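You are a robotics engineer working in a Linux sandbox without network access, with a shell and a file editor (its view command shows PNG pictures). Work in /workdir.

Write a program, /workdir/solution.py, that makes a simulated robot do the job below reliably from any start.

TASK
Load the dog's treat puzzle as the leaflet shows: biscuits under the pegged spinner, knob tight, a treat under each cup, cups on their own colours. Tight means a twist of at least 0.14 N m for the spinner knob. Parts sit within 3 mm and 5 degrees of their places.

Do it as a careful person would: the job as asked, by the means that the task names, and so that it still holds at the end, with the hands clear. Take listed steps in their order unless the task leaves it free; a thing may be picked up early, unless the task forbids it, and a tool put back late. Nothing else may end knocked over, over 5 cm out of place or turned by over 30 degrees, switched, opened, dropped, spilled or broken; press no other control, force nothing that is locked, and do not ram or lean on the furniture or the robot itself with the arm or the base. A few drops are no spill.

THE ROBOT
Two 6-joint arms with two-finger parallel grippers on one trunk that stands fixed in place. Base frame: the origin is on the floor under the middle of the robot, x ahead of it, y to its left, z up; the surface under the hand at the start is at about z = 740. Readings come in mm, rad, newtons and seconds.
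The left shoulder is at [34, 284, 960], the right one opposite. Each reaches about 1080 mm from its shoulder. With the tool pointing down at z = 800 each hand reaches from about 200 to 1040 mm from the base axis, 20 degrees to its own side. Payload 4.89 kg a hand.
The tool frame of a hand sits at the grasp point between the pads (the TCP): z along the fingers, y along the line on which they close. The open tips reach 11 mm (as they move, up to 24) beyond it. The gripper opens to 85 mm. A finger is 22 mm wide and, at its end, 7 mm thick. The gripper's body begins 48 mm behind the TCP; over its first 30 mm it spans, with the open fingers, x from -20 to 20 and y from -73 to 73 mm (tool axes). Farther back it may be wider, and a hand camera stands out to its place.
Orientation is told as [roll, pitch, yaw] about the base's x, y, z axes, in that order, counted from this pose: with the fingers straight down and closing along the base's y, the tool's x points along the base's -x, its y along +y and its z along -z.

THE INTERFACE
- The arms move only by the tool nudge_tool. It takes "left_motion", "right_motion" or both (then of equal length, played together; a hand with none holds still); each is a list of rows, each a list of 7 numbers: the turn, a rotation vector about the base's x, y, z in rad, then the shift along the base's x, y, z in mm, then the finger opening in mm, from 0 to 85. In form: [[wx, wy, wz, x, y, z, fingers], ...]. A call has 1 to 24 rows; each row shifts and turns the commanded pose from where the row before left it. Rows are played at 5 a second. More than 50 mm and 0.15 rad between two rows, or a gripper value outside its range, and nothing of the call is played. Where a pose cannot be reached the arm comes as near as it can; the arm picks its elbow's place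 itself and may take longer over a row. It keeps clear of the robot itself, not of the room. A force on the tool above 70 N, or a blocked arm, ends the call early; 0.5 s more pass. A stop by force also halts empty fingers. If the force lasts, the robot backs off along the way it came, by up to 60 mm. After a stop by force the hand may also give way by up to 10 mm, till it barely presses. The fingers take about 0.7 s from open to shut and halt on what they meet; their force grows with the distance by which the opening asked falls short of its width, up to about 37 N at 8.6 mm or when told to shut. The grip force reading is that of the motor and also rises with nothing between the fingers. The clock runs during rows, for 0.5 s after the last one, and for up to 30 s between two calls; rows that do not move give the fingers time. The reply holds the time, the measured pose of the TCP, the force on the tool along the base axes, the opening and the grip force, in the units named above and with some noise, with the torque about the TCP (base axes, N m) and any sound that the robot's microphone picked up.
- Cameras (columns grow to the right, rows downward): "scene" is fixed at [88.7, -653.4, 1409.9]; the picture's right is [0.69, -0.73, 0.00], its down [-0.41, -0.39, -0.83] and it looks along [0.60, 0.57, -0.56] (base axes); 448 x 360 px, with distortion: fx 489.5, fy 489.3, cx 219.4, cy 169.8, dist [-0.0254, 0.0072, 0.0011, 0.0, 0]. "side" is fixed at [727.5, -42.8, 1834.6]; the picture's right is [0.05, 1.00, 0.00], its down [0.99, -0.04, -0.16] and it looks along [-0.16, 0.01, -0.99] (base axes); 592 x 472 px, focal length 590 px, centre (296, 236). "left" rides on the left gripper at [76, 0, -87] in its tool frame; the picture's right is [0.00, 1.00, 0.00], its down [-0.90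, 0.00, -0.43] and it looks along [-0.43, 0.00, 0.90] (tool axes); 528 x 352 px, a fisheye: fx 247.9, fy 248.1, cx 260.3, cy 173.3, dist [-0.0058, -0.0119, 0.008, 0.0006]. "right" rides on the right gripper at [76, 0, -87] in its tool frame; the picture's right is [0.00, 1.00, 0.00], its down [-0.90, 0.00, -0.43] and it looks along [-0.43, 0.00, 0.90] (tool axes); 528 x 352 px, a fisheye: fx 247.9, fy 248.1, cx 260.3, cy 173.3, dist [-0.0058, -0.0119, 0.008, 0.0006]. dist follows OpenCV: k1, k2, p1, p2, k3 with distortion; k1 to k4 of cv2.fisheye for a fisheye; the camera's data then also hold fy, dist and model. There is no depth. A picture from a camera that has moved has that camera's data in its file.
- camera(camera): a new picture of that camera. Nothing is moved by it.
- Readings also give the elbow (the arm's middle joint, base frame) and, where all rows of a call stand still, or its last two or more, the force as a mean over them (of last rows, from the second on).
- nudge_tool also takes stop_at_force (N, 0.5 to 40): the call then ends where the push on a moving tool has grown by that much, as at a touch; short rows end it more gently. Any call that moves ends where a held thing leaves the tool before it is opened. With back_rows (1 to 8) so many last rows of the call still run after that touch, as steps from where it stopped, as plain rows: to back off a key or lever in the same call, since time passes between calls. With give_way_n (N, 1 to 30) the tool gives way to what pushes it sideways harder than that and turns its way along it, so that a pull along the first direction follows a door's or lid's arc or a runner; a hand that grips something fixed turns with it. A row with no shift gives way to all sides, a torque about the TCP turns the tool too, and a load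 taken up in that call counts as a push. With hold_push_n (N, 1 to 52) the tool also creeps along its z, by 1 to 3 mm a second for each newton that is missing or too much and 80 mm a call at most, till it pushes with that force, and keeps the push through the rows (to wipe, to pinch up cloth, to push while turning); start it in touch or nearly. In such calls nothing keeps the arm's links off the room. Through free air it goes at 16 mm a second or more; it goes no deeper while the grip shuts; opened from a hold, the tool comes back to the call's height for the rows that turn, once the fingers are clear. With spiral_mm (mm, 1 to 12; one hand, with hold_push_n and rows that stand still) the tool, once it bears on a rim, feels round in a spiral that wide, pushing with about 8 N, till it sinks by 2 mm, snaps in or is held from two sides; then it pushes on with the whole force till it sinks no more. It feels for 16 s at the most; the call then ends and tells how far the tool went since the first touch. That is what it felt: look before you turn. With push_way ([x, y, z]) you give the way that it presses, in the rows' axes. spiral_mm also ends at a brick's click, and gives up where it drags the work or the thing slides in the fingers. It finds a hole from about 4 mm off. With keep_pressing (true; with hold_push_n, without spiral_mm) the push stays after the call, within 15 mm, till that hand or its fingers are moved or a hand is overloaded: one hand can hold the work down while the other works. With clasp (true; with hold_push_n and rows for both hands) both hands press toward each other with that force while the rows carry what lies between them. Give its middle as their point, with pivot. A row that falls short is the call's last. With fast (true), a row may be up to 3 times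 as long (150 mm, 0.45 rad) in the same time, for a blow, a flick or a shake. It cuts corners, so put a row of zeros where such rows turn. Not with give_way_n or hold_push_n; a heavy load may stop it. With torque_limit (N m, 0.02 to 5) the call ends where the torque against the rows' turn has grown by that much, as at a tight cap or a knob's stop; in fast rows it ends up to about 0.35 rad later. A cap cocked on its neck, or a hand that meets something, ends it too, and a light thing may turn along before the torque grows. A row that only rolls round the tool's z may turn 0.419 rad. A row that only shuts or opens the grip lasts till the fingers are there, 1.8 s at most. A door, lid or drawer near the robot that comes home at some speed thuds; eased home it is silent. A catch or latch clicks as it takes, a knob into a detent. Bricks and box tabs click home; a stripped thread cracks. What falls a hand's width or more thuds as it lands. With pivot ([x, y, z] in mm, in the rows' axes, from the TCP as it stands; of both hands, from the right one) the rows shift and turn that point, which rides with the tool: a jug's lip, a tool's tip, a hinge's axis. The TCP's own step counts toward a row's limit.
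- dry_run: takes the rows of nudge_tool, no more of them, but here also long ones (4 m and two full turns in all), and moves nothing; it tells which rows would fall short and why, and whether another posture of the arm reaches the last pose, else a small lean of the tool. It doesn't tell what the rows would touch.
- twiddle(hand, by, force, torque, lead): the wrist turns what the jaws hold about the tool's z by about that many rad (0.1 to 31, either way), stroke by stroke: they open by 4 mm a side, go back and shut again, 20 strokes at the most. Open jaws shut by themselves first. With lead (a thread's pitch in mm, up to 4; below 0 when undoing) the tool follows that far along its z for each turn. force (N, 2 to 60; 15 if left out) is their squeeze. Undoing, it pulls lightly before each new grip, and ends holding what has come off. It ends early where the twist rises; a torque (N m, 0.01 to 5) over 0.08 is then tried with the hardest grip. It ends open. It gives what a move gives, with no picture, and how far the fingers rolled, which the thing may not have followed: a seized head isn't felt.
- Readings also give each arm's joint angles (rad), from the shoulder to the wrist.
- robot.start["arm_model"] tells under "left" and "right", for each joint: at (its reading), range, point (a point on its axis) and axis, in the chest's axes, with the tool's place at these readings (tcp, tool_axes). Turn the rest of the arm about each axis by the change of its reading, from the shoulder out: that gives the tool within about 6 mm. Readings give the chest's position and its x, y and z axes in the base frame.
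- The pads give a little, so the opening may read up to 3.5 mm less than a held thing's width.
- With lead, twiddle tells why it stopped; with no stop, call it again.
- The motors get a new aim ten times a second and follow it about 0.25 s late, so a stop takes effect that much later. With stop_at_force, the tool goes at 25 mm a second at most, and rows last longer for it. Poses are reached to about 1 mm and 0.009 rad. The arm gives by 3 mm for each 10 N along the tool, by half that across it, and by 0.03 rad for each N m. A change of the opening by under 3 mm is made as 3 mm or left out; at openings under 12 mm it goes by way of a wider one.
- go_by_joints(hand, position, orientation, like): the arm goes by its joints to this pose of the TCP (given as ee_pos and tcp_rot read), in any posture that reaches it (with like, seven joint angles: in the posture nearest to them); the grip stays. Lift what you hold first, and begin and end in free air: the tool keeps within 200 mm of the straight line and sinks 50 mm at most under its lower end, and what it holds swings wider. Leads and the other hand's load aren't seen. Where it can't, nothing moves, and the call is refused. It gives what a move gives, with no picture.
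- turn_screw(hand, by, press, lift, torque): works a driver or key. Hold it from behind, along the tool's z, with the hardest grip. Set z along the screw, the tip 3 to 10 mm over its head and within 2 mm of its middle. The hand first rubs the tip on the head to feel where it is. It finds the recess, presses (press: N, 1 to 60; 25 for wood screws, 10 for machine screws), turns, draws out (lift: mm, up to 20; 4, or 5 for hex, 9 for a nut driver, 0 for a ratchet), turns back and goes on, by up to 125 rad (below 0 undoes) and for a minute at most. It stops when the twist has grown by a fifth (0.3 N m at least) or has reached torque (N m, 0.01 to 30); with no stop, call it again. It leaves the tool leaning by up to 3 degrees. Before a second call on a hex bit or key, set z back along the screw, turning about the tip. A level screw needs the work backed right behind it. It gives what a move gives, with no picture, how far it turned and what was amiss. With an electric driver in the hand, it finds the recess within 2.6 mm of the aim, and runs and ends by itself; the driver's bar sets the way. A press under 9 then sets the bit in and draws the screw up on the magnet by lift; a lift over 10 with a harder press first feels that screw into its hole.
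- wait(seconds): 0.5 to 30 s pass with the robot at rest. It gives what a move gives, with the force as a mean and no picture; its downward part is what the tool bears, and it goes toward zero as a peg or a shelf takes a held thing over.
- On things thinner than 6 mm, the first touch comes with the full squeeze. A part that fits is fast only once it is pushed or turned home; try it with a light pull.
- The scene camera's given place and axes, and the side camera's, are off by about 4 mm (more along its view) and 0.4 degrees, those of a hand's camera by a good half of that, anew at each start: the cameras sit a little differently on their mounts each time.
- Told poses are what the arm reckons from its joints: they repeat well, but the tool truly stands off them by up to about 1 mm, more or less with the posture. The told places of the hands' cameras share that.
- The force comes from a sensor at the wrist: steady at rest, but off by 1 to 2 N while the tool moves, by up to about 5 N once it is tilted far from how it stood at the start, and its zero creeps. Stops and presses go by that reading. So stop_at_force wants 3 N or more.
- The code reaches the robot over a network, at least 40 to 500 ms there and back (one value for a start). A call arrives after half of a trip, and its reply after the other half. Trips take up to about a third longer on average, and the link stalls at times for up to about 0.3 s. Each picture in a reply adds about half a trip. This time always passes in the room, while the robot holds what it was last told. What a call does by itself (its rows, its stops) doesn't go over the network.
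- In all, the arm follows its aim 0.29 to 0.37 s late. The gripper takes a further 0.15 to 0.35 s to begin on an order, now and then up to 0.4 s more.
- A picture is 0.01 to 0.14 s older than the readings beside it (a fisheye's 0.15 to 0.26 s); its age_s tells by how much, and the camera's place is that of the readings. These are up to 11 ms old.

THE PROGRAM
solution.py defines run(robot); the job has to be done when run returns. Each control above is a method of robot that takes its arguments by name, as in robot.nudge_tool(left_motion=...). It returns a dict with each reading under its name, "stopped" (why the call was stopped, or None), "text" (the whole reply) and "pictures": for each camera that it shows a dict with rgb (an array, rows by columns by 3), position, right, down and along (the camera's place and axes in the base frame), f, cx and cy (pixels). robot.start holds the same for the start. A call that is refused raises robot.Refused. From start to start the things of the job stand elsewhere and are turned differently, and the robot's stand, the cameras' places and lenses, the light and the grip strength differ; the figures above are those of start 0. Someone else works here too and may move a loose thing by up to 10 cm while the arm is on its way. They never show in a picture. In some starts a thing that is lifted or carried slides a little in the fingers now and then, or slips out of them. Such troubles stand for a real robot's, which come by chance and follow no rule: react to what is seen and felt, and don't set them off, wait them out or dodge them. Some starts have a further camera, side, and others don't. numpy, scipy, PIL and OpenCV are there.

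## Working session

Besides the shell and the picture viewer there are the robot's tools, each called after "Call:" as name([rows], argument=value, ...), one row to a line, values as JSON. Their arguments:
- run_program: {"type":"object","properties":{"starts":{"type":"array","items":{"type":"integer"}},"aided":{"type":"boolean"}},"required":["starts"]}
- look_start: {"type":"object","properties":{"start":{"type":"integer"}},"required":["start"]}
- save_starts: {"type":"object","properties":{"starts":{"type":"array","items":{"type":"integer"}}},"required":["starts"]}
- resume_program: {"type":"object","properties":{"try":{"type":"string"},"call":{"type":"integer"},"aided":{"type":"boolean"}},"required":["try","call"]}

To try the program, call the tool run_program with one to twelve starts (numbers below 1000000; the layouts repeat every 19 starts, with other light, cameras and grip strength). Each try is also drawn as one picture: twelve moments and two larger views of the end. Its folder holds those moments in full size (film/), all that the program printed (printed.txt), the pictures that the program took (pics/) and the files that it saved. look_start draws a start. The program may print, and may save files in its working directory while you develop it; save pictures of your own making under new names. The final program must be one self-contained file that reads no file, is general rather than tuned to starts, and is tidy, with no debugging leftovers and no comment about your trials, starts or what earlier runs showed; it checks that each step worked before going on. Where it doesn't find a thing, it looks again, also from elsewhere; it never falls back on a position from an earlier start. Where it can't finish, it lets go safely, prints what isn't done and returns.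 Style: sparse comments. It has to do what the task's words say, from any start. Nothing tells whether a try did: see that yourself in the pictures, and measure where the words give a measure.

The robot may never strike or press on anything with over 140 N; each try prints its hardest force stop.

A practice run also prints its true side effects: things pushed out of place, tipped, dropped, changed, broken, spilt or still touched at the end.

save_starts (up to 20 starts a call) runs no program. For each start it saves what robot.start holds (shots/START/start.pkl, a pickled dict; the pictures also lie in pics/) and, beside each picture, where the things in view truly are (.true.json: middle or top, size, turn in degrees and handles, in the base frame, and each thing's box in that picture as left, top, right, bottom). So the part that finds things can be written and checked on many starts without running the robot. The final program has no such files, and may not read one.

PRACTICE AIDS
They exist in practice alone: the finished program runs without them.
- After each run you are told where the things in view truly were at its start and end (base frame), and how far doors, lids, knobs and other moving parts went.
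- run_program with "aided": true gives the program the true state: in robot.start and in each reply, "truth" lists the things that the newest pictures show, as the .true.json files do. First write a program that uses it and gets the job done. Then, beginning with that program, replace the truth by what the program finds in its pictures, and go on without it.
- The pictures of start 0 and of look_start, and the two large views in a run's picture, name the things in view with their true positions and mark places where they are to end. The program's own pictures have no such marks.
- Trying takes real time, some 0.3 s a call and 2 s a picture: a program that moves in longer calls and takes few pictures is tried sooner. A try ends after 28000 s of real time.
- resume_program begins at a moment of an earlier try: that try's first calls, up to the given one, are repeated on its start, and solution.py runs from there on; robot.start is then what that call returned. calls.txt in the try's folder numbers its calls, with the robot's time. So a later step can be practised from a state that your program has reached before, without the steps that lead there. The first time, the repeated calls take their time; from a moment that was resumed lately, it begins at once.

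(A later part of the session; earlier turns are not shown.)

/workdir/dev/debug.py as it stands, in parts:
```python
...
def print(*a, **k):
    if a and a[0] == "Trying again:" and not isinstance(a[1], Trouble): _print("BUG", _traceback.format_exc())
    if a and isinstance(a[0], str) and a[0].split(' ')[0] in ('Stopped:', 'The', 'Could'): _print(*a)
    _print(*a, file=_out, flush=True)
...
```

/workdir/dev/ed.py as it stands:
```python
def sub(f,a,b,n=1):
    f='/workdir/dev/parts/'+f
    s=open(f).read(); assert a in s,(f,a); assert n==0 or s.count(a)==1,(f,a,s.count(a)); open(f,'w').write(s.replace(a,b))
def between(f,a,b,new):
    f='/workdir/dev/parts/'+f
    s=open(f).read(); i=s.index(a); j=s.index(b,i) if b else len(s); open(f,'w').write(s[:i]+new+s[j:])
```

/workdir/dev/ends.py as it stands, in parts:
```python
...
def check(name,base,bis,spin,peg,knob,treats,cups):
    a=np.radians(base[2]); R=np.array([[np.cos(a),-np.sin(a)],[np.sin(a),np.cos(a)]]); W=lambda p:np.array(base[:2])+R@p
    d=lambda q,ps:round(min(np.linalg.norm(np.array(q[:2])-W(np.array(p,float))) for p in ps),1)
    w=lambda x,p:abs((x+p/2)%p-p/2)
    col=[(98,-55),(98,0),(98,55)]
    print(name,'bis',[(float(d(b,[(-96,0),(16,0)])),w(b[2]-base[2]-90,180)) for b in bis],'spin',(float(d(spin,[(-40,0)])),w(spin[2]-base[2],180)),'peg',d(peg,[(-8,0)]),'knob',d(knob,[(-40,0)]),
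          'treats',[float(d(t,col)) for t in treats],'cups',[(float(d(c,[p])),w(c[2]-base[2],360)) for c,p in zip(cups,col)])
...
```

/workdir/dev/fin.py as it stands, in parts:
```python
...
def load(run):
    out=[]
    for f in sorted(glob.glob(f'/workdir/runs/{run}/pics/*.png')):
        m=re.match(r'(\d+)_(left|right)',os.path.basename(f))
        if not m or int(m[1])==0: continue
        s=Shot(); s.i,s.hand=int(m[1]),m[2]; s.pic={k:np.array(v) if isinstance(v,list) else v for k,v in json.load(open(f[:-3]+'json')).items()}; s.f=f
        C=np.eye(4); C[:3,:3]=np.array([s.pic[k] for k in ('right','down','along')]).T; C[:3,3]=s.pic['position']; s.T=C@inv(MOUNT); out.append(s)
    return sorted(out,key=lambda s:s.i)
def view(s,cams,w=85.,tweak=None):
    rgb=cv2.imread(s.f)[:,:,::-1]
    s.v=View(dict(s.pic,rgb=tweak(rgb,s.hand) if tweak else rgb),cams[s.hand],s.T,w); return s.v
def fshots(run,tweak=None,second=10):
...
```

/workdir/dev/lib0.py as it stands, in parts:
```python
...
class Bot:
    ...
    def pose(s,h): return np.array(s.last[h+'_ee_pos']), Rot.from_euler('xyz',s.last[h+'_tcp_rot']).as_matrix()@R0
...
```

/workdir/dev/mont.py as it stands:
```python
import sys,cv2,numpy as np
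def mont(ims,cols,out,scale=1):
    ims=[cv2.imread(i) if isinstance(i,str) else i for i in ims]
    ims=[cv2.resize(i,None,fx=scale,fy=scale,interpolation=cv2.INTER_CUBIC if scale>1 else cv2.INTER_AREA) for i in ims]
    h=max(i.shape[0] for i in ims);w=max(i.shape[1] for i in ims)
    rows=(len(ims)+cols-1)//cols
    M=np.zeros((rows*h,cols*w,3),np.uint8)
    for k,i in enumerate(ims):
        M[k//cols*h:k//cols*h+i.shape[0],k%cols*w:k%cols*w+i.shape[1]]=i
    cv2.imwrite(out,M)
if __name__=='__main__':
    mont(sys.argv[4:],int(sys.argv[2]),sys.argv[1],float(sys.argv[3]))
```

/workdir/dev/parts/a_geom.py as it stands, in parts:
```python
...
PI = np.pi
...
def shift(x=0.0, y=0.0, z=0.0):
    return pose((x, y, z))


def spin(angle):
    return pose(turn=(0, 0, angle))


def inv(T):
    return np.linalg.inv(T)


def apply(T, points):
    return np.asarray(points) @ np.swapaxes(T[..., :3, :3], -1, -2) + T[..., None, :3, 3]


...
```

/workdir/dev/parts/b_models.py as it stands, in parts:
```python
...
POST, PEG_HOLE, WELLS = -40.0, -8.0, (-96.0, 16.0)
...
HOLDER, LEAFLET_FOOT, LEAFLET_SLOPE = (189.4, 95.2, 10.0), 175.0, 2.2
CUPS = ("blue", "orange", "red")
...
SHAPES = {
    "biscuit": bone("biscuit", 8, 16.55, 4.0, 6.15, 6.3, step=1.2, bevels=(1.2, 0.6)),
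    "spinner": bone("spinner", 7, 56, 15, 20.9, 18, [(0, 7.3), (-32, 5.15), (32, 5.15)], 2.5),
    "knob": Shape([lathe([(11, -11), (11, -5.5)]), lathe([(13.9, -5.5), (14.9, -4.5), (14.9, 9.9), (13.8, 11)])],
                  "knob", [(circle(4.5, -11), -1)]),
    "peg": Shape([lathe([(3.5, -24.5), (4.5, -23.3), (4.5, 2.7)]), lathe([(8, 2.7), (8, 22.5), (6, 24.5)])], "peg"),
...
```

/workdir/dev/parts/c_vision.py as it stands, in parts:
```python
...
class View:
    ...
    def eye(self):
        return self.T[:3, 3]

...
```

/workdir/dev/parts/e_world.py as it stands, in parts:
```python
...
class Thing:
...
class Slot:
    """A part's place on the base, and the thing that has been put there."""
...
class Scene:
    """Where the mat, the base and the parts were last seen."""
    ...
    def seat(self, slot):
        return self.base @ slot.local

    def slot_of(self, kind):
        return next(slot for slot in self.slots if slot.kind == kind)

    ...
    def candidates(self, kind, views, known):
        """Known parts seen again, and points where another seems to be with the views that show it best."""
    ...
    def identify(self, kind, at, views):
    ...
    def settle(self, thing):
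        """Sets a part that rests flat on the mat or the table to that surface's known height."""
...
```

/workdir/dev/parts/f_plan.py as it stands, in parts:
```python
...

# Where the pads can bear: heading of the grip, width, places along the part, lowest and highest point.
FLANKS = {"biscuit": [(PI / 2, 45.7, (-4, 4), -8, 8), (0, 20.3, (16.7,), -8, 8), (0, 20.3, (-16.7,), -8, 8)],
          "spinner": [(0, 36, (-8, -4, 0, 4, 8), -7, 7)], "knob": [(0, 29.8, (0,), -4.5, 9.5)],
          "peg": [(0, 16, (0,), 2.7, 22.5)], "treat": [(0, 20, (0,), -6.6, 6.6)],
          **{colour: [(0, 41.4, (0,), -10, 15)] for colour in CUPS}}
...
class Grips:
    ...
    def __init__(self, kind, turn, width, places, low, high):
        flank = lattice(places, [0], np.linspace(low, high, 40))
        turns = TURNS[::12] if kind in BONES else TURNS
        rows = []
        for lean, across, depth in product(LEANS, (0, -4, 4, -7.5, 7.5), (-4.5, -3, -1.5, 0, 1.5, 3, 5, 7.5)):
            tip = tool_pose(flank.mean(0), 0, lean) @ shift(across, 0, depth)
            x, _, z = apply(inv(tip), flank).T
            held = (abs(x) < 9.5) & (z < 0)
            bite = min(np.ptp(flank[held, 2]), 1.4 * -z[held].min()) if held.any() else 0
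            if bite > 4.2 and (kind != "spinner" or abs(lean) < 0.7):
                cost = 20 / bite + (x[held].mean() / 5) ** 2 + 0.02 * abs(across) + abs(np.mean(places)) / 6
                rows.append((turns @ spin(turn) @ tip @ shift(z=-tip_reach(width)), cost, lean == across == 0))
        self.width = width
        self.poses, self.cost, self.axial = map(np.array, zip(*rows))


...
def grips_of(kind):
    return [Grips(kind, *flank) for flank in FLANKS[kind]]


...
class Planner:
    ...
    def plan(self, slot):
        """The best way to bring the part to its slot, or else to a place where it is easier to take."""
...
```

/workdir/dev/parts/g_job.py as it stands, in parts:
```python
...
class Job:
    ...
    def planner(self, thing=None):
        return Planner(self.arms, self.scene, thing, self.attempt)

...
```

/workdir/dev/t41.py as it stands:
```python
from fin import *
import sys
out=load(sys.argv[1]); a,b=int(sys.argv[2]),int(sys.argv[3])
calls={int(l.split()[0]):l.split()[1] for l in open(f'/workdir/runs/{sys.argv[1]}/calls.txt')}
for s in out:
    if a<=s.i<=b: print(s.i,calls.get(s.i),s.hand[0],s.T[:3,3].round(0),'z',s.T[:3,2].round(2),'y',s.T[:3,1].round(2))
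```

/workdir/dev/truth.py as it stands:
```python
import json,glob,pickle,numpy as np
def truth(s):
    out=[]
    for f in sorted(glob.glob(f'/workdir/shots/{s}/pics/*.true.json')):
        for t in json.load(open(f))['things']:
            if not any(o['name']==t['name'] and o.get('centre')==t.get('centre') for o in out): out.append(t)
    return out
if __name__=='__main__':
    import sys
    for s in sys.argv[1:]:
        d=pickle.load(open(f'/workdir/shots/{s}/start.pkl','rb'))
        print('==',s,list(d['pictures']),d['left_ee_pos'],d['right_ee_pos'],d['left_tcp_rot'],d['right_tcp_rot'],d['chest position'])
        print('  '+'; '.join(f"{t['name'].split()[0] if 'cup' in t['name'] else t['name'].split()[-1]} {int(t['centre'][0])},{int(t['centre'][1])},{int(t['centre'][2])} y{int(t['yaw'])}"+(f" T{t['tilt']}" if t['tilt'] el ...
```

```bash
cd /workdir/dev; python - <<'EOF'
from ends import check
check(93,(790,110,-90),[(790,208,-3),(790,94,179)],(791,150,90),(791,119),(790,150),[(790,12),(844,12),(735,11)],[(735,13,-90),(790,12,-90),(845,13,-88)])
check(94,(840,-40,-90),[(840,56,-180),(840,-56,0)],(841,0,90),(840,-32),(840,0),[(785,-137),(840,-139),(895,-138)],[(785,-137,-90),(841,-138,-90),(896,-138,-91)])
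check(95,(690,-40,-90),[(691,-56,-180),(690,56,180)],(690,0,-90),(690,-33),(690,0),[(745,-138),(689,-139),(635,-138)],[(635,-138,-90),(690,-138,-90),(744,-138,-91)])
check(96,(836,133,-89),[(834,230,2),(835,117,-179)],(834,174,92),(836,141),(835,173),[(838,35),(892,37),(784,35)],[(782,35,-88),(838,36,-89),(892,36,-89)])
check(97,(698,93,90),[(699,109,179),(698,-3,-2)],(699,53,89),(699,84),(698,53),[(644,191),(754,190),(699,193)],[(754,190,90),(700,190,89),(645,192,90)])
check(98,(841,3,-90),[(842,100,179),(840,-13,-179)],(841,44,-90),(841,12),(841,43),[(784,-95),(894,-95),(840,-96)],[(785,-95,-90),(840,-95,-91),(895,-95,-90)])
check(99,(790,10,-90),[(790,106,0),(790,-5,-180)],(790,50,-89),(791,17),(790,50),[(790,-89),(735,-88),(845,-88)],[(735,-88,-90),(791,-89,-89),(844,-88,-89)])
check(100,(790,47,-90),[(791,143,-180),(789,30,177)],(791,88,90),(791,56),(790,87),[(845,-50),(734,-50),(790,-51)],[(735,-51,-91),(790,-50,-91),(845,-51,-91)])
check(101,(789,68,-90),[(787,53,0),(791,164,-179)],(790,108,90),(789,76),(789,108),[(733,-28),(843,-30),(789,-30)],[(733,-29,-90),(787,-29,-91),(842,-31,-90)])
check(108,(792,-68,-89),[(791,27,2),(793,-84,3)],(792,-28,-89),(793,-60),(791,-28),[(739,-166),(794,-166),(849,-166)],[(740,-166,-90),(794,-166,-89),(850,-164,-88)])
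check(109,(690,-89,-90),[(689,7,0),(690,-105,-180)],(690,-49,90),(689,-81),(690,-49),[(744,-187),(635,-188),(691,-188)],[(635,-187,-90),(690,-187,-91),(745,-188,-90)])
check(110,(840,10,-90),[(841,-7,-180),(841,106,0)],(841,50,90),(841,19),(841,50),[(840,-87),(896,-89),(785,-89)],[(786,-88,-90),(841,-88,-90),(896,-89,-89)])
EOF
grep twiddle ../runs/037_start93/calls.txt; python t41.py 037_start93 100 810 | awk '{printf "%s %s %s %s %s %s %s|", $1,$2,$3,$4,$5,$6,$7} NR%4==0 {print ""}' | sed 's/ z|/|/g' | cut -c1-170
```

```text
93 bis [(2.0, 3.0), (0.0, 1.0)] spin (1.0, 0.0) peg 1.4 knob 0.0 treats [0.0, 1.0, 1.0] cups [(1.0, 0.0), (0.0, 0.0), (1.0, 2.0)]
94 bis [(0.0, 0.0), (0.0, 0.0)] spin (1.0, 0.0) peg 0.0 knob 0.0 treats [1.0, 1.0, 0.0] cups [(1.0, 0.0), (1.0, 0.0), (1.0, 1.0)]
95 bis [(1.0, 0.0), (0.0, 0.0)] spin (0.0, 0.0) peg 1.0 knob 0.0 treats [0.0, 1.4, 0.0] cups [(0.0, 0.0), (0.0, 0.0), (1.0, 1.0)]
96 bis [(1.1, 1.0), (1.3, 0.0)] spin (1.6, 1.0) peg 0.1 knob 0.3 treats [0.3, 1.2, 1.6] cups [(1.2, 1.0), (1.0, 0.0), (0.7, 0.0)]
97 bis [(1.0, 1.0), (0.0, 2.0)] spin (1.0, 1.0) peg 1.4 knob 0.0 treats [1.0, 1.4, 2.2] cups [(1.4, 0.0), (2.2, 1.0), (2.2, 0.0)]
98 bis [(1.4, 1.0), (1.0, 1.0)] spin (1.0, 0.0) peg 1.0 knob 0.0 treats [2.0, 2.0, 1.4] cups [(1.0, 0.0), (1.0, 1.0), (1.0, 0.0)]
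99 bis [(0.0, 0.0), (1.0, 0.0)] spin (0.0, 1.0) peg 1.4 knob 0.0 treats [1.0, 0.0, 0.0] cups [(0.0, 0.0), (1.4, 1.0), (1.0, 1.0)]
100 bis [(1.0, 0.0), (1.4, 3.0)] spin (1.4, 0.0) peg 1.4 knob 0.0 treats [1.0, 1.4, 0.0] cups [(0.0, 1.0), (1.0, 1.0), (0.0, 1.0)]
101 bis [(2.2, 0.0), (2.0, 1.0)] spin (1.0, 0.0) peg 0.0 knob 0.0 treats [2.2, 1.0, 0.0] cups [(1.4, 0.0), (2.2, 1.0), (2.2, 0.0)]
108 bis [(1.2, 1.0), (0.7, 2.0)] spin (0.7, 0.0) peg 1.1 knob 0.3 treats [1.0, 0.3, 1.0] cups [(1.6, 1.0), (0.3, 0.0), (1.7, 1.0)]
109 bis [(1.0, 0.0), (0.0, 0.0)] spin (0.0, 0.0) peg 1.0 knob 0.0 treats [1.0, 1.0, 1.4] cups [(0.0, 0.0), (0.0, 1.0), (1.0, 0.0)]
110 bis [(1.4, 0.0), (1.0, 0.0)] spin (1.0, 0.0) peg 1.4 knob 1.0 treats [1.0, 1.4, 1.0] cups [(1.0, 0.0), (1.0, 0.0), (1.4, 1.0)]
199 422.1 s twiddle
200 485.1 s twiddle
201 521.2 s twiddle
103 200.9 l [831. 3. 887.]|105 201.4 l [869. 154. 887.]|108 207.0 l [921. 422. 849.]|110 211.8 l [884. 568. 849.]|
112 215.7 l [829. 478. 823.]|121 229.4 l [731. 106. 833.]|128 244.5 l [731. 104. 832.]|129 244.7 l [731. 104. 832.]|
131 249.1 l [728. 341. 802.]|138 259.4 l [805. 247. 903.]|140 261.5 l [883. 113. 903.]|142 265.0 l [834. 340. 848.]|
145 269.8 l [727. 448. 848.]|147 271.3 l [726. 341. 823.]|156 286.1 l [732. 107. 831.]|157 288.1 l [732. 107. 831.]|
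159 291.0 l [728. 341. 803.]|166 300.9 l [880. 211. 888.]|168 304.0 l [853. 62. 887.]|171 311.8 l [810. 273. 847.]|
173 314.0 l [796. 422. 848.]|175 319.3 l [727. 340. 823.]|182 332.5 l [880. 211. 888.]|184 334.7 l [852. 62. 888.]|
186 337.6 l [809. 272. 848.]|188 339.1 l [796. 422. 848.]|190 344.4 l [770. 482. 848.]|192 348.3 l [797. 332. 849.]|
195 353.0 l [705. 395. 823.]|204 524.8 l [731. 108. 832.]|211 535.1 l [879. 211. 887.]|214 539.9 l [853. 62. 887.]|
216 543.0 l [919. 274. 852.]|218 547.0 l [909. 424. 852.]|220 549.2 l [838. 342. 827.]|228 560.1 l [819. 80. 838.]|
241 591.5 l [853. 63. 906.]|243 593.4 l [880. 212. 907.]|245 595.5 l [975. 226. 896.]|247 600.3 l [952. 66. 896.]|
249 608.4 l [921. 153. 851.]|256 620.5 l [909. 155. 860.]|259 631.6 l [881. 77. 908.]|261 633.9 l [808. 216. 908.]|
263 636.1 l [965. 220. 884.]|265 640.7 l [939. 57. 884.]|272 655.8 l [939. 57. 883.]|274 659.5 l [966. 221. 883.]|
282 672.5 l [939. 47. 883.]|284 681.2 l [967. 211. 883.]|292 698.0 l [938. 40. 883.]|294 704.7 l [967. 202. 883.]|
301 718.4 l [967. 195. 883.]|303 725.1 l [937. 33. 882.]|311 743.7 l [880. 78. 908.]|313 747.7 l [810. 216. 908.]|
315 749.7 l [881. 176. 892.]|317 752.6 l [850. 29. 892.]|319 757.9 l [937. 37. 883.]|321 764.7 l [967. 199. 883.]|
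329 773.7 l [936. 38. 883.]|331 776.6 l [966. 201. 882.]|338 793.8 l [935. 30. 883.]|340 797.2 l [967. 194. 883.]|
348 814.2 l [934. 25. 883.]|350 816.9 l [967. 187. 882.]|357 834.1 l [966. 181. 883.]|359 836.7 l [933. 18. 884.]|
367 855.7 l [848. 29. 892.]|369 857.8 l [883. 176. 891.]|371 861.3 l [882. 176. 891.]|373 867.0 l [849. 28. 892.]|
375 873.7 l [934. 20. 884.]|377 876.1 l [966. 182. 883.]|385 890.1 l [967. 177. 885.]|388 895.1 l [933. 16. 883.]|
395 912.1 l [966. 176. 885.]|397 915.5 l [933. 14. 884.]|404 932.7 l [967. 179. 884.]|406 935.9 l [933. 18. 884.]|
414 953.8 l [967. 176. 884.]|416 958.6 l [933. 15. 883.]|423 973.6 l [882. 176. 891.]|425 977.8 l [849. 29. 892.]|
427 986.4 l [867. 55. 907.]|429 992.4 l [710. 62. 908.]|432 994.6 l [932. 16. 883.]|434 1001.2 l [967. 178. 883.]|
441 1013.0 l [967. 179. 883.]|443 1018.4 l [933. 17. 883.]|450 1031.9 l [968. 179. 884.]|452 1037.6 l [934. 17. 884.]|
460 1053.6 l [967. 183. 884.]|462 1062.5 l [934. 20. 884.]|469 1074.2 l [967. 183. 883.]|471 1082.9 l [934. 22. 884.]|
479 1097.9 l [865. 53. 907.]|481 1104.6 l [710. 61. 906.]|483 1109.3 l [750. 218. 891.]|485 1111.4 l [890. 160. 891.]|
487 1117.1 l [967. 187. 883.]|489 1119.1 l [936. 25. 883.]|496 1133.8 l [935. 26. 884.]|498 1140.5 l [967. 188. 883.]|
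506 1158.3 l [935. 21. 883.]|508 1162.3 l [968. 184. 883.]|515 1177.9 l [934. 12. 884.]|517 1181.7 l [968. 174. 883.]|
524 1197.8 l [933. 6. 884.]|526 1201.8 l [968. 167. 883.]|534 1219.4 l [891. 160. 891.]|536 1221.8 l [750. 218. 892.]|
538 1223.9 l [889. 116. 907.]|540 1230.7 l [766. 23. 908.]|542 1232.8 l [932. 1. 883.]|544 1238.8 l [968. 159. 884.]|
551 1255.5 l [931. -5. 885.]|553 1257.8 l [968. 156. 885.]|561 1277.3 l [931. -7. 883.]|563 1279.4 l [967. 154. 884.]|
570 1296.8 l [930. -9. 884.]|572 1298.9 l [969. 152. 883.]|579 1316.0 l [930. -12. 884.]|581 1318.1 l [968. 150. 884.]|
589 1338.3 l [890. 117. 908.]|591 1340.4 l [767. 23. 907.]|593 1345.8 l [696. 169. 892.]|595 1347.9 l [840. 214. 892.]|
597 1351.0 l [969. 147. 884.]|599 1353.1 l [929. -13. 883.]|606 1366.0 l [929. -14. 884.]|608 1372.9 l [968. 147. 884.]|
615 1385.0 l [929. -17. 884.]|617 1387.2 l [969. 143. 884.]|625 1404.8 l [969. 139. 884.]|627 1409.1 l [928. -21. 884.]|
634 1422.0 l [968. 140. 884.]|636 1426.7 l [928. -21. 885.]|643 1440.2 l [839. 215. 891.]|645 1445.3 l [695. 168. 891.]|
647 1449.9 l [881. 176. 892.]|649 1452.8 l [849. 28. 892.]|651 1456.8 l [929. -17. 883.]|654 1459.6 l [970. 143. 884.]|
656 1461.7 l [935. 66. 823.]|664 1473.7 l [889. 409. 803.]|670 1483.3 l [936. 492. 864.]|672 1488.2 l [959. 338. 865.]|
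674 1491.1 l [894. 438. 826.]|682 1502.8 l [732. 54. 862.]|692 1519.9 l [834. 29. 908.]|694 1522.8 l [869. 181. 908.]|
697 1528.0 r [ 905. -186. 865.]|699 1530.2 r [873. -34. 866.]|701 1533.0 r [ 829. -121. 831.]|708 1544.6 r [ 829. -122. 803.]|
710 1547.6 r [804. 75. 840.]|712 1550.3 r [863. -54. 840.]|718 1561.9 r [913. -48. 920.]|720 1565.2 r [857. 102. 919.]|
722 1567.2 r [949. -52. 879.]|724 1569.8 r [ 975. -211. 880.]|726 1571.9 r [ 916. -137. 830.]|733 1584.0 r [ 916. -138. 803.]|
735 1587.9 r [816. 81. 839.]|743 1606.0 r [800. 103. 919.]|745 1608.1 r [860. -47. 920.]|754 1624.0 r [801. 102. 919.]|
756 1628.6 r [859. -47. 919.]|758 1631.9 r [ 796. -131. 850.]|760 1639.4 r [ 812. -281. 851.]|762 1641.8 r [ 728. -214. 831.]|
769 1654.0 r [ 728. -214. 803.]|771 1656.0 r [745. 86. 839.]|778 1671.3 r [822. -36. 906.]|780 1676.0 r [761. 108. 907.]|
782 1679.5 r [682. -31. 855.]|784 1686.0 r [ 722. -176. 856.]|786 1688.2 r [ 624. -124. 831.]|795 1701.3 r [800. -48. 842.]|
802 1713.7 r [913. -49. 928.]|804 1715.8 r [858. 101. 928.]|806 None r [741. 99. 858.]|808 None r [708. -49. 858.]|
```

View /workdir/runs/037_start93/film.png

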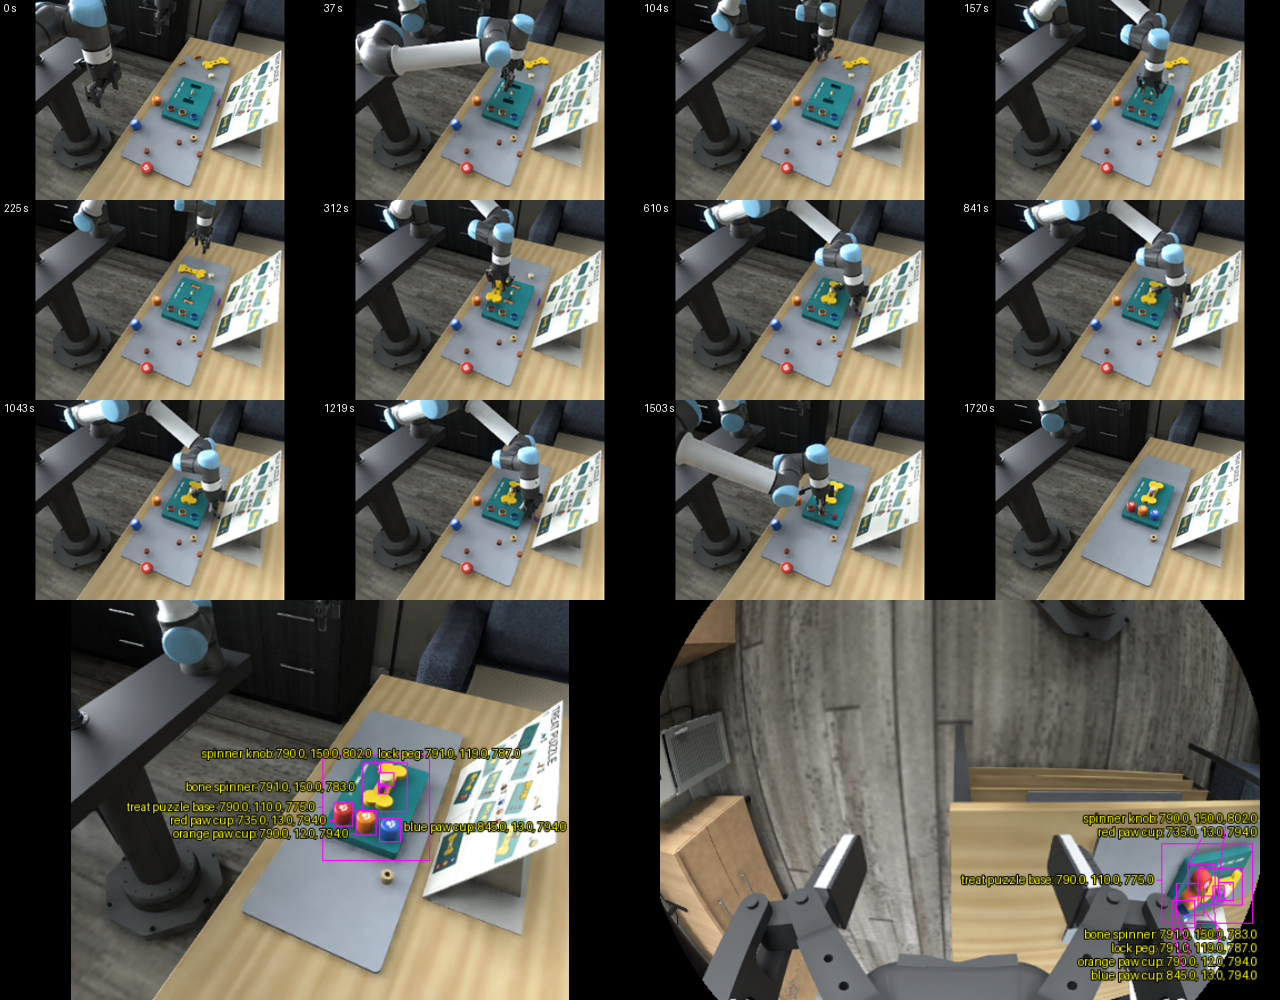

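```bash
cd /workdir/dev; cat > t48.py <<'EOF'
import sys,glob,cv2,numpy as np
run=sys.argv[1]; ims=[]
for i in sys.argv[2:]:
    f=glob.glob(f'/workdir/runs/{run}/pics/{int(i):03d}_*.png')[0]; im=cv2.imread(f)[10:310,64:464].copy()
    cv2.putText(im,i,(5,20),0,.7,(0,255,255),2); ims.append(im)
while len(ims)%4: ims.append(0*ims[0])
cv2.imwrite('/workdir/v/a.png',np.vstack([np.hstack(ims[i:i+4]) for i in range(0,len(ims),4)]))
EOF
python t48.py 037_start93 249 256 263 265 282 359 452 553 651 654 656 664; sed -n 240,272p ../runs/037_start93/calls.txt | tr '\n' '|'
```

```text
240 589.8 s nudge_tool|241 591.5 s nudge_tool|242 593.2 s nudge_tool|243 593.4 s camera|244 595.3 s nudge_tool|245 595.5 s camera|246 598.3 s nudge_tool|247 600.3 s nudge_tool|248 603.5 s nudge_tool|249 608.4 s nudge_tool|250 610.2 s nudge_tool|251 611.9 s nudge_tool|252 612.1 s camera|253 614.8 s nudge_tool|254 614.9 s camera|255 618.8 s nudge_tool|256 620.5 s nudge_tool|257 624.9 s nudge_tool|258 629.9 s nudge_tool|259 631.6 s nudge_tool|260 633.7 s nudge_tool|261 633.9 s camera|262 635.9 s nudge_tool|263 636.1 s camera|264 638.9 s nudge_tool|265 640.7 s nudge_tool|266 644.2 s nudge_tool|267 649.2 s nudge_tool|268 651.0 s nudge_tool|269 653.4 s nudge_tool|270 653.6 s camera|271 655.6 s nudge_tool|272 655.8 s camera|
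```

View /workdir/v/a.png

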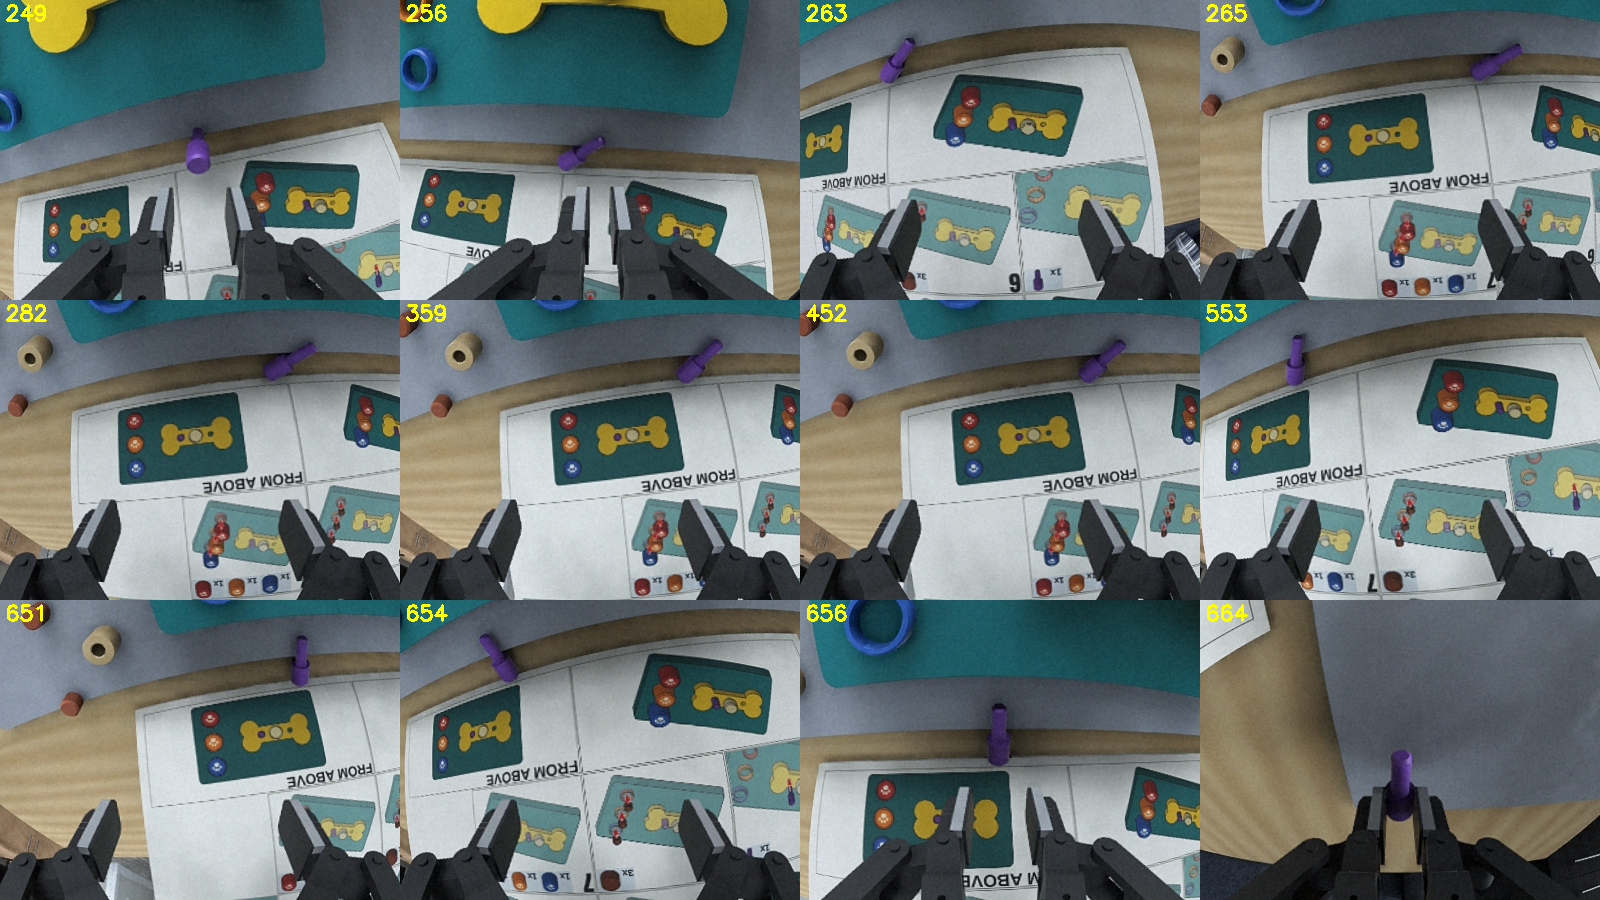

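```bash
cd /workdir/dev; cat > t49.py <<'EOF'
from fin import *
import sys,off,pickle
off.note=lambda *a:None
sc,out,cams,sv=fshots('037_start93'); by={s.i:s for s in out}
for sl in sc.slots[:4]: sl.thing=Thing(sl.kind,sc.seat(sl))
Ts=[]
for pair in ((263,265),(282,284),(301,303),(357,359),(404,406),(450,452),(506,508),(551,553),(606,608),(651,654)):
    vs=[view(by[i],cams) for i in pair]; _,new=sc.candidates('peg',vs,[]); t=sc.identify('peg',*new[0]); Ts.append(t.T); print(pair,t.at,t.T[:3,2],round(t.score,2))
pickle.dump((Ts,sc.base,sc.mat,sc.leaflet,sc.leaflet_half,sc.holder.T,sc.table),open('gutter.pkl','wb'))
print(sc.mat[:3,3],sc.leaflet[:3,3],sc.leaflet_half)
EOF
python t49.py; cat > t50.py <<'EOF'
import off,pickle,sys,time
from off import *
off.note=lambda *a:None
def scene():
    sc=Scene(); Ts,sc.base,sc.mat,sc.leaflet,sc.leaflet_half,H,sc.table=pickle.load(open('gutter.pkl','rb')); sc.holder=Thing('holder',H)
    sc.slots=[Slot("spinner", shift(POST, 0, 7)), Slot("knob", shift(POST, 0, 26)), Slot("peg", shift(PEG_HOLE, 0, 11.3))]
    for sl in sc.slots[:2]: sl.thing=Thing(sl.kind,sc.seat(sl))
    st,log=pickle.load(open('/workdir/runs/035_start73/log.pkl','rb'))
    class R: start=st
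    job=Job(R); job.scene=sc
    return job,sc,Ts
if __name__=='__main__':
  job,sc,Ts=scene()
  for play in eval(sys.argv[1]):
    off.APPROACH_PLAY=play; o=[]
    for T in Ts:
        t=Thing('peg',T); sc.things=[t]; m=job.planner(t).plan(sc.slots[2]); o.append(m and (round(float(m.cost),1),m.width))
    print(play,o)
EOF
python t50.py "(13,9,6)"
```

```text
(263, 265) [931.6  141.82 751.44] [ 0.61 -0.78 -0.16] 0.85
(282, 284) [931.98 124.75 750.87] [ 0.61 -0.78 -0.15] 0.83
(301, 303) [931.4  121.69 751.37] [ 0.62 -0.77 -0.16] 0.82
(357, 359) [929.61 104.62 751.83] [ 0.77 -0.61 -0.19] 0.87
(404, 406) [929.4   99.89 751.45] [ 0.78 -0.6  -0.18] 0.83
(450, 452) [930.14 106.04 751.74] [ 0.75 -0.64 -0.17] 0.86
(506, 508) [930.27  97.44 751.79] [ 0.7  -0.7  -0.17] 0.85
(551, 553) [928.65  78.04 752.15] [ 0.82 -0.54 -0.19] 0.82
(606, 608) [928.42  67.87 752.45] [ 0.88 -0.43 -0.19] 0.87
(651, 654) [928.65  69.94 752.38] [ 0.98  0.03 -0.2 ] 0.83
[780.57 110.19 747.99] [949.66 124.84 740.02] 215
13 [None, None, None, None, None, None, None, None, None, None]
9 [None, None, None, None, None, None, None, None, None, None]
6 [None, None, None, None, None, None, None, None, None, None]
```

```bash
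cd /workdir/dev; cat drops.py resume.py; cat strip.py
```

```text
_aim = Job.take_aim
def _dropping(self, arm, slot, local):
    if not hasattr(self, '_rng'):
        self._rng = np.random.default_rng(int(abs(self.robot.start['left_ee_pos'][0] * 1000 + self.robot.start['right_ee_pos'][1] * 10)))
        self._todo = [s for s in self.scene.slots if self._rng.random() < 0.45]
    if slot in self._todo:
        self._todo.remove(slot); r = self._rng
        end = self.planner().sighting_poses(arm, self.way_in(slot, local)[0] @ inv(arm.hold))[0]
        path = arm.between(arm.T, end, 10); T = path[int(r.uniform(0.15, 0.999) * len(path))]
        for _ in range(30):
            a = r.uniform(0, 2 * PI); G = pose(T[:3, 3], r.uniform(0, 1.1) * np.array([np.cos(a), np.sin(a), 0])) @ shift(*-T[:3, 3]) @ T
            G = shift(z=self.planner().headroom(G[None], arm.bulk())[0]) @ G
            if np.isfinite(arm.strain(G)): break
        else: G = raised(T, end[2, 3])
        self.travel(arm, G)
        o = arm.opening; arm.fingers(o + 22); arm.play(arm.pause(3)); arm.opening = o
        print('DROP', slot.kind, G[:3, 3], G[:3, 2])
        raise Trouble('test drop')
    return _aim(self, arm, slot, local)
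Job.take_aim = _dropping

class _Resumed:
    def __init__(s, live, run, n):
        s.live, s.Refused, s.i, s.n = live, live.Refused, 0, n
        s.start, s.log = _pickle.load(open(f'/workdir/runs/{run}/log.pkl', 'rb'))
    def __getattr__(s, name):
        def f(**kw):
            if s.i >= s.n: return getattr(s.live, name)(**kw)
            n, k, o = s.log[s.i]; s.i += 1
            if n != name: raise SystemError(f'DIVERGED {s.i} {n} {name}')
            if s.i == s.n: print('======== live from here')
            return dict(o, pictures={c: dict(p, rgb=cv2.imdecode(p['rgb'], 1)) for c, p in o['pictures'].items()})
        return f
_spied = run
def run(robot): _spied(_Resumed(robot, *_RESUME))
import re,glob
s=''.join(open(f).read() for f in sorted(glob.glob('/workdir/dev/parts/*.py')))
s=re.sub(r'def note\(\*items\):\n.*\n\n\n','',s)
s=''.join(l for l in s.splitlines(True) if not l.strip().startswith('note('))
assert 'note(' not in s
s=re.sub(r'\n*(\n# -{60,} .*\n)',r'\n\n\1',s)
open('/workdir/solution.py','w').write(s.rstrip()+'\n')
```

```bash
cd /workdir/dev; cp -r parts /tmp/parts_v3; cat > t51.py <<'EOF'
"""Parts resting in or over the gutter: is there a grip?"""
from t50 import *
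from scipy.optimize import minimize
job,sc,Ts=scene()
sc.slots+=[Slot('treat',shift(98,0,8.5)),Slot('red',shift(98,55,18)),Slot('biscuit',shift(16,0,-10)@spin(PI/2))]
sc.leaflet=sc.mat@shift(0,LEAFLET_FOOT-5,-8)
def dense(sh):
    P=[]
    for s in sh.solids:
        if len(s)%48==0:
            R=s.reshape(-1,48,3); P+=[np.linspace(a,b,8).reshape(-1,3) for a,b in zip(R,R[1:])]
        else: P.append(s)
    return np.vstack(P)
def height(P):
    Q=apply(inv(sc.mat),P); y=Q[:,1]
    return sc.mat[2,3]+np.maximum(np.clip((145-y)*8,-8,0),(y-LEAFLET_FOOT)*2.2-8)
def rest(kind,R,y,rng):
    P=dense(SHAPES[kind]); com=np.array([0,0,6.7*(kind=='peg')])
    def mk(v):
        T=sc.mat@shift(rng_x,v[0])@pose(turn=(v[1]/15,v[2]/15,0))@R; W=apply(T,P); return shift(z=(height(W)-W[:,2]).max())@T
    f=lambda v:apply(mk(v),[com])[0,2]+0.12*abs(v[0]-y)
    return mk(minimize(f,[y,0,0],method='Nelder-Mead',options=dict(initial_simplex=np.array([y,0,0])+np.vstack([np.zeros(3),np.eye(3)]),maxfev=300)).x)
if __name__=='__main__':
  import os
  if not os.path.exists('rests.pkl'):
    rng=np.random.default_rng(0); cases=[]
    for kind in ('treat','knob','peg','red','biscuit'):
        for i in range(16):
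            rng_x=rng.uniform(-150,150); base=np.eye(4) if (i%4==0 and kind!='peg' or kind=='biscuit' and i%4!=1) else pose(turn=(PI/2,0,0))
            cases.append((kind,rest(kind,spin(rng.uniform(0,2*PI))@base,rng.uniform(148,165),rng)))
    pickle.dump(cases,open('rests.pkl','wb'))
  cases=pickle.load(open('rests.pkl','rb'))+[('peg',T) for T in Ts]; res={}
  for kind,T in cases:
    if len(sys.argv)>1 and kind not in sys.argv[1:]: continue
    t=Thing(kind,T.copy()); sc.things=[t]; sc.settle(t); t0=time.time(); m=job.planner(t).plan(sc.slot_of(kind))
    res.setdefault(kind,[]).append(f"{m.cost:.0f}/{m.width:.0f}" if m else f"NONE(y{apply(inv(sc.mat),[T[:3,3]])[0,1]:.0f} z{T[2,3]:.0f} a{T[0,2]:.1f},{T[1,2]:.1f},{T[2,2]:.1f})")
  for k,v in res.items(): print(k,sum(x[0]=='N' for x in v),'of',len(v),' '.join(v))
  print([ (k,[len(g.poses) for g in grips_of(k)]) for k in FLANKS])
EOF
time python t51.py
```

```text
treat 13 of 16 10/20 NONE(y164 z750 a-0.4,0.9,0.0) NONE(y157 z750 a0.1,1.0,0.0) NONE(y154 z752 a-0.1,0.7,0.7) 8/20 NONE(y157 z750 a-0.7,0.8,-0.0) 6/20 NONE(y159 z750 a0.5,0.9,0.0) NONE(y165 z748 a-0.0,0.0,1.0) NONE(y159 z750 a0.4,0.9,-0.0) NONE(y156 z749 a-0.0,0.0,-1.0) NONE(y155 z750 a1.0,0.2,0.0) NONE(y164 z748 a0.0,0.0,1.0) NONE(y156 z750 a0.9,0.4,-0.0) NONE(y157 z750 a0.5,-0.9,0.0) NONE(y159 z750 a-0.1,-1.0,0.0)
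knob 9 of 16 8/30 9/30 NONE(y159 z755 a-0.6,-0.6,0.5) NONE(y158 z755 a-0.1,-0.9,0.4) 8/30 NONE(y159 z755 a0.3,-1.0,0.0) 10/30 NONE(y162 z755 a0.7,0.7,0.0) 8/30 NONE(y162 z755 a0.7,0.7,-0.0) NONE(y161 z755 a1.0,-0.2,0.0) NONE(y161 z755 a1.0,0.2,-0.0) 10/30 NONE(y161 z755 a-0.8,-0.7,0.0) 9/30 NONE(y164 z755 a-1.0,0.1,0.0)
peg 24 of 26 6/16 NONE(y152 z751 a1.0,-0.1,-0.1) 4/16 NONE(y153 z751 a0.9,-0.3,-0.1) NONE(y158 z748 a0.1,1.0,-0.0) NONE(y154 z748 a0.2,1.0,-0.0) NONE(y152 z751 a1.0,0.1,-0.1) NONE(y162 z748 a-0.5,0.9,0.1) NONE(y153 z751 a0.9,-0.4,-0.1) NONE(y153 z748 a0.1,-1.0,0.0) NONE(y156 z748 a-0.2,-1.0,0.0) NONE(y154 z751 a0.8,0.5,-0.1) NONE(y153 z751 a0.9,0.4,-0.1) NONE(y162 z748 a-0.4,0.9,0.0) NONE(y157 z750 a0.7,-0.7,-0.1) NONE(y161 z749 a-0.5,0.8,0.2) NONE(y151 z751 a0.6,-0.8,-0.2) NONE(y151 z751 a0.6,-0.8,-0.2) NONE(y151 z751 a0.6,-0.8,-0.2) NONE(y149 z752 a0.8,-0.6,-0.2) NONE(y149 z751 a0.8,-0.6,-0.2) NONE(y150 z752 a0.7,-0.6,-0.2) NONE(y150 z752 a0.7,-0.7,-0.2) NONE(y148 z752 a0.8,-0.5,-0.2) NONE(y148 z752 a0.9,-0.4,-0.2) NONE(y148 z752 a1.0,0.0,-0.2)
red 5 of 16 2/41 18/41 20/41 NONE(y160 z762 a0.2,-1.0,-0.1) 3/41 20/41 8/41 NONE(y161 z762 a0.1,-1.0,-0.0) 7/41 NONE(y157 z765 a0.3,-0.9,-0.4) NONE(y157 z764 a-0.4,0.9,0.2) 8/41 3/41 NONE(y159 z763 a0.2,1.0,-0.1) 9/41 21/41
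biscuit 6 of 16 NONE(y159 z752 a0.3,0.0,1.0) 20/46 13/20 12/20 NONE(y159 z753 a0.3,0.1,0.9) 19/46 12/20 14/20 NONE(y163 z748 a0.0,-0.0,1.0) NONE(y150 z754 a-0.9,0.5,0.0) NONE(y161 z752 a-0.2,0.1,1.0) 12/46 13/20 20/46 13/20 NONE(y164 z748 a-0.0,0.0,1.0)
[('biscuit', [780, 596, 596]), ('spinner', [324]), ('knob', [556]), ('peg', [656]), ('treat', [556]), ('blue', [688]), ('orange', [688]), ('red', [688])]
real	0m29.704s
user	0m25.715s
sys	0m3.156s
```

```bash
cd /workdir/dev; cat > /tmp/e.py <<'EOF'
from ed import *
between('f_plan.py', '# Where the pads can bear', 'LEANS =', '''# Where the pads can bear: turn of the grip, width, places along the part, lowest and highest point.
SIDES, LENGTH, FACES = (0, 0, 0), (0, 0, PI / 2), (PI / 2, 0, 0)
FLANKS = {"biscuit": [(LENGTH, 45.7, (-4, 4), -8, 8), (SIDES, 20.3, (16.7,), -8, 8), (SIDES, 20.3, (-16.7,), -8, 8)],
          "spinner": [(SIDES, 36, (-8, -4, 0, 4, 8), -7, 7)],
          "knob": [(SIDES, 29.8, (0,), -4.5, 9.5), (FACES, 22, (0,), -10, 10)],
          "peg": [(SIDES, 16, (0,), 2.7, 22.5), (SIDES, 9, (0,), -23, -3)],
          "treat": [(SIDES, 20, (0,), -6.6, 6.6), (FACES, 17, (0,), -7.5, 7.5)],
          **{colour: [(SIDES, 41.4, (0,), -10, 15)] for colour in CUPS}}
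''')
sub('f_plan.py', '''            if bite > 4.2 and (kind != "spinner" or abs(lean) < 0.7):
''', '''            wider = apply(inv(pose(turn=turn) @ tip), SHAPES[kind].points)
            wider = (abs(wider[:, 0]) < 12) & (abs(wider[:, 1]) > width / 2 + 1) & (wider[:, 2] < 1)
            if bite > 4.2 and not wider.any() and (kind != "spinner" or abs(lean) < 0.7):
''')
sub('f_plan.py', 'turns @ spin(turn) @ tip', 'turns @ pose(turn=turn) @ tip')
EOF
PYTHONPATH=. python /tmp/e.py; time python t51.py; sed -i 's/^  cases=pickle.load/  off.APPROACH_PLAY=float(os.environ.get("PLAY",13))\n  cases=pickle.load/' t51.py; PLAY=6 python t51.py
```

```text
treat 10 of 16 10/20 NONE(y164 z750 a-0.4,0.9,0.0) 19/17 NONE(y154 z752 a-0.1,0.7,0.7) 8/20 NONE(y157 z750 a-0.7,0.8,-0.0) 6/20 NONE(y159 z750 a0.5,0.9,0.0) NONE(y165 z748 a-0.0,0.0,1.0) 22/17 NONE(y156 z749 a-0.0,0.0,-1.0) NONE(y155 z750 a1.0,0.2,0.0) NONE(y164 z748 a0.0,0.0,1.0) NONE(y156 z750 a0.9,0.4,-0.0) NONE(y157 z750 a0.5,-0.9,0.0) 20/17
knob 8 of 16 8/30 9/30 NONE(y159 z755 a-0.6,-0.6,0.5) NONE(y158 z755 a-0.1,-0.9,0.4) 8/30 18/22 10/30 NONE(y162 z755 a0.7,0.7,0.0) 8/30 NONE(y162 z755 a0.7,0.7,-0.0) NONE(y161 z755 a1.0,-0.2,0.0) NONE(y161 z755 a1.0,0.2,-0.0) 10/30 NONE(y161 z755 a-0.8,-0.7,0.0) 9/30 NONE(y164 z755 a-1.0,0.1,0.0)
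peg 14 of 26 6/16 NONE(y152 z751 a1.0,-0.1,-0.1) 4/16 28/9 NONE(y158 z748 a0.1,1.0,-0.0) NONE(y154 z748 a0.2,1.0,-0.0) NONE(y152 z751 a1.0,0.1,-0.1) NONE(y162 z748 a-0.5,0.9,0.1) NONE(y153 z751 a0.9,-0.4,-0.1) NONE(y153 z748 a0.1,-1.0,0.0) NONE(y156 z748 a-0.2,-1.0,0.0) NONE(y154 z751 a0.8,0.5,-0.1) NONE(y153 z751 a0.9,0.4,-0.1) NONE(y162 z748 a-0.4,0.9,0.0) NONE(y157 z750 a0.7,-0.7,-0.1) NONE(y161 z749 a-0.5,0.8,0.2) 28/9 NONE(y151 z751 a0.6,-0.8,-0.2) 28/9 27/9 28/9 27/9 28/9 27/9 27/9 27/9
red 5 of 16 2/41 18/41 20/41 NONE(y160 z762 a0.2,-1.0,-0.1) 3/41 20/41 8/41 NONE(y161 z762 a0.1,-1.0,-0.0) 7/41 NONE(y157 z765 a0.3,-0.9,-0.4) NONE(y157 z764 a-0.4,0.9,0.2) 8/41 3/41 NONE(y159 z763 a0.2,1.0,-0.1) 9/41 21/41
biscuit 6 of 16 NONE(y159 z752 a0.3,0.0,1.0) 20/46 13/20 12/20 NONE(y159 z753 a0.3,0.1,0.9) 19/46 12/20 14/20 NONE(y163 z748 a0.0,-0.0,1.0) NONE(y150 z754 a-0.9,0.5,0.0) NONE(y161 z752 a-0.2,0.1,1.0) 12/46 13/20 20/46 13/20 NONE(y164 z748 a-0.0,0.0,1.0)
[('biscuit', [780, 596, 596]), ('spinner', [324]), ('knob', [556, 656]), ('peg', [656, 190]), ('treat', [556, 590]), ('blue', [688]), ('orange', [688]), ('red', [688])]
treat 9 of 16 10/20 NONE(y164 z750 a-0.4,0.9,0.0) 19/17 NONE(y154 z752 a-0.1,0.7,0.7) 8/20 NONE(y157 z750 a-0.7,0.8,-0.0) 6/20 21/17 NONE(y165 z748 a-0.0,0.0,1.0) 21/17 NONE(y156 z749 a-0.0,0.0,-1.0) NONE(y155 z750 a1.0,0.2,0.0) NONE(y164 z748 a0.0,0.0,1.0) NONE(y156 z750 a0.9,0.4,-0.0) NONE(y157 z750 a0.5,-0.9,0.0) 20/17
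knob 7 of 16 8/30 9/30 NONE(y159 z755 a-0.6,-0.6,0.5) NONE(y158 z755 a-0.1,-0.9,0.4) 8/30 18/22 10/30 NONE(y162 z755 a0.7,0.7,0.0) 8/30 NONE(y162 z755 a0.7,0.7,-0.0) NONE(y161 z755 a1.0,-0.2,0.0) NONE(y161 z755 a1.0,0.2,-0.0) 10/30 NONE(y161 z755 a-0.8,-0.7,0.0) 9/30 20/30
peg 13 of 26 6/16 NONE(y152 z751 a1.0,-0.1,-0.1) 4/16 28/9 NONE(y158 z748 a0.1,1.0,-0.0) NONE(y154 z748 a0.2,1.0,-0.0) NONE(y152 z751 a1.0,0.1,-0.1) NONE(y162 z748 a-0.5,0.9,0.1) NONE(y153 z751 a0.9,-0.4,-0.1) NONE(y153 z748 a0.1,-1.0,0.0) NONE(y156 z748 a-0.2,-1.0,0.0) NONE(y154 z751 a0.8,0.5,-0.1) NONE(y153 z751 a0.9,0.4,-0.1) NONE(y162 z748 a-0.4,0.9,0.0) NONE(y157 z750 a0.7,-0.7,-0.1) 11/16 28/9 NONE(y151 z751 a0.6,-0.8,-0.2) 28/9 27/9 27/9 27/9 28/9 27/9 27/9 27/9
red 4 of 16 2/41 18/41 19/41 NONE(y160 z762 a0.2,-1.0,-0.1) 3/41 19/41 8/41 NONE(y161 z762 a0.1,-1.0,-0.0) 7/41 23/41 NONE(y157 z764 a-0.4,0.9,0.2) 8/41 3/41 NONE(y159 z763 a0.2,1.0,-0.1) 9/41 21/41
biscuit 3 of 16 18/20 20/46 13/20 12/20 18/20 19/46 12/20 13/20 NONE(y163 z748 a0.0,-0.0,1.0) 22/46 NONE(y161 z752 a-0.2,0.1,1.0) 12/46 13/20 20/46 13/20 NONE(y164 z748 a-0.0,0.0,1.0)
[('biscuit', [780, 596, 596]), ('spinner', [324]), ('knob', [556, 656]), ('peg', [656, 190]), ('treat', [556, 590]), ('blue', [688]), ('orange', [688]), ('red', [688])]
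real	0m30.005s
user	0m26.625s
sys	0m3.540s
```

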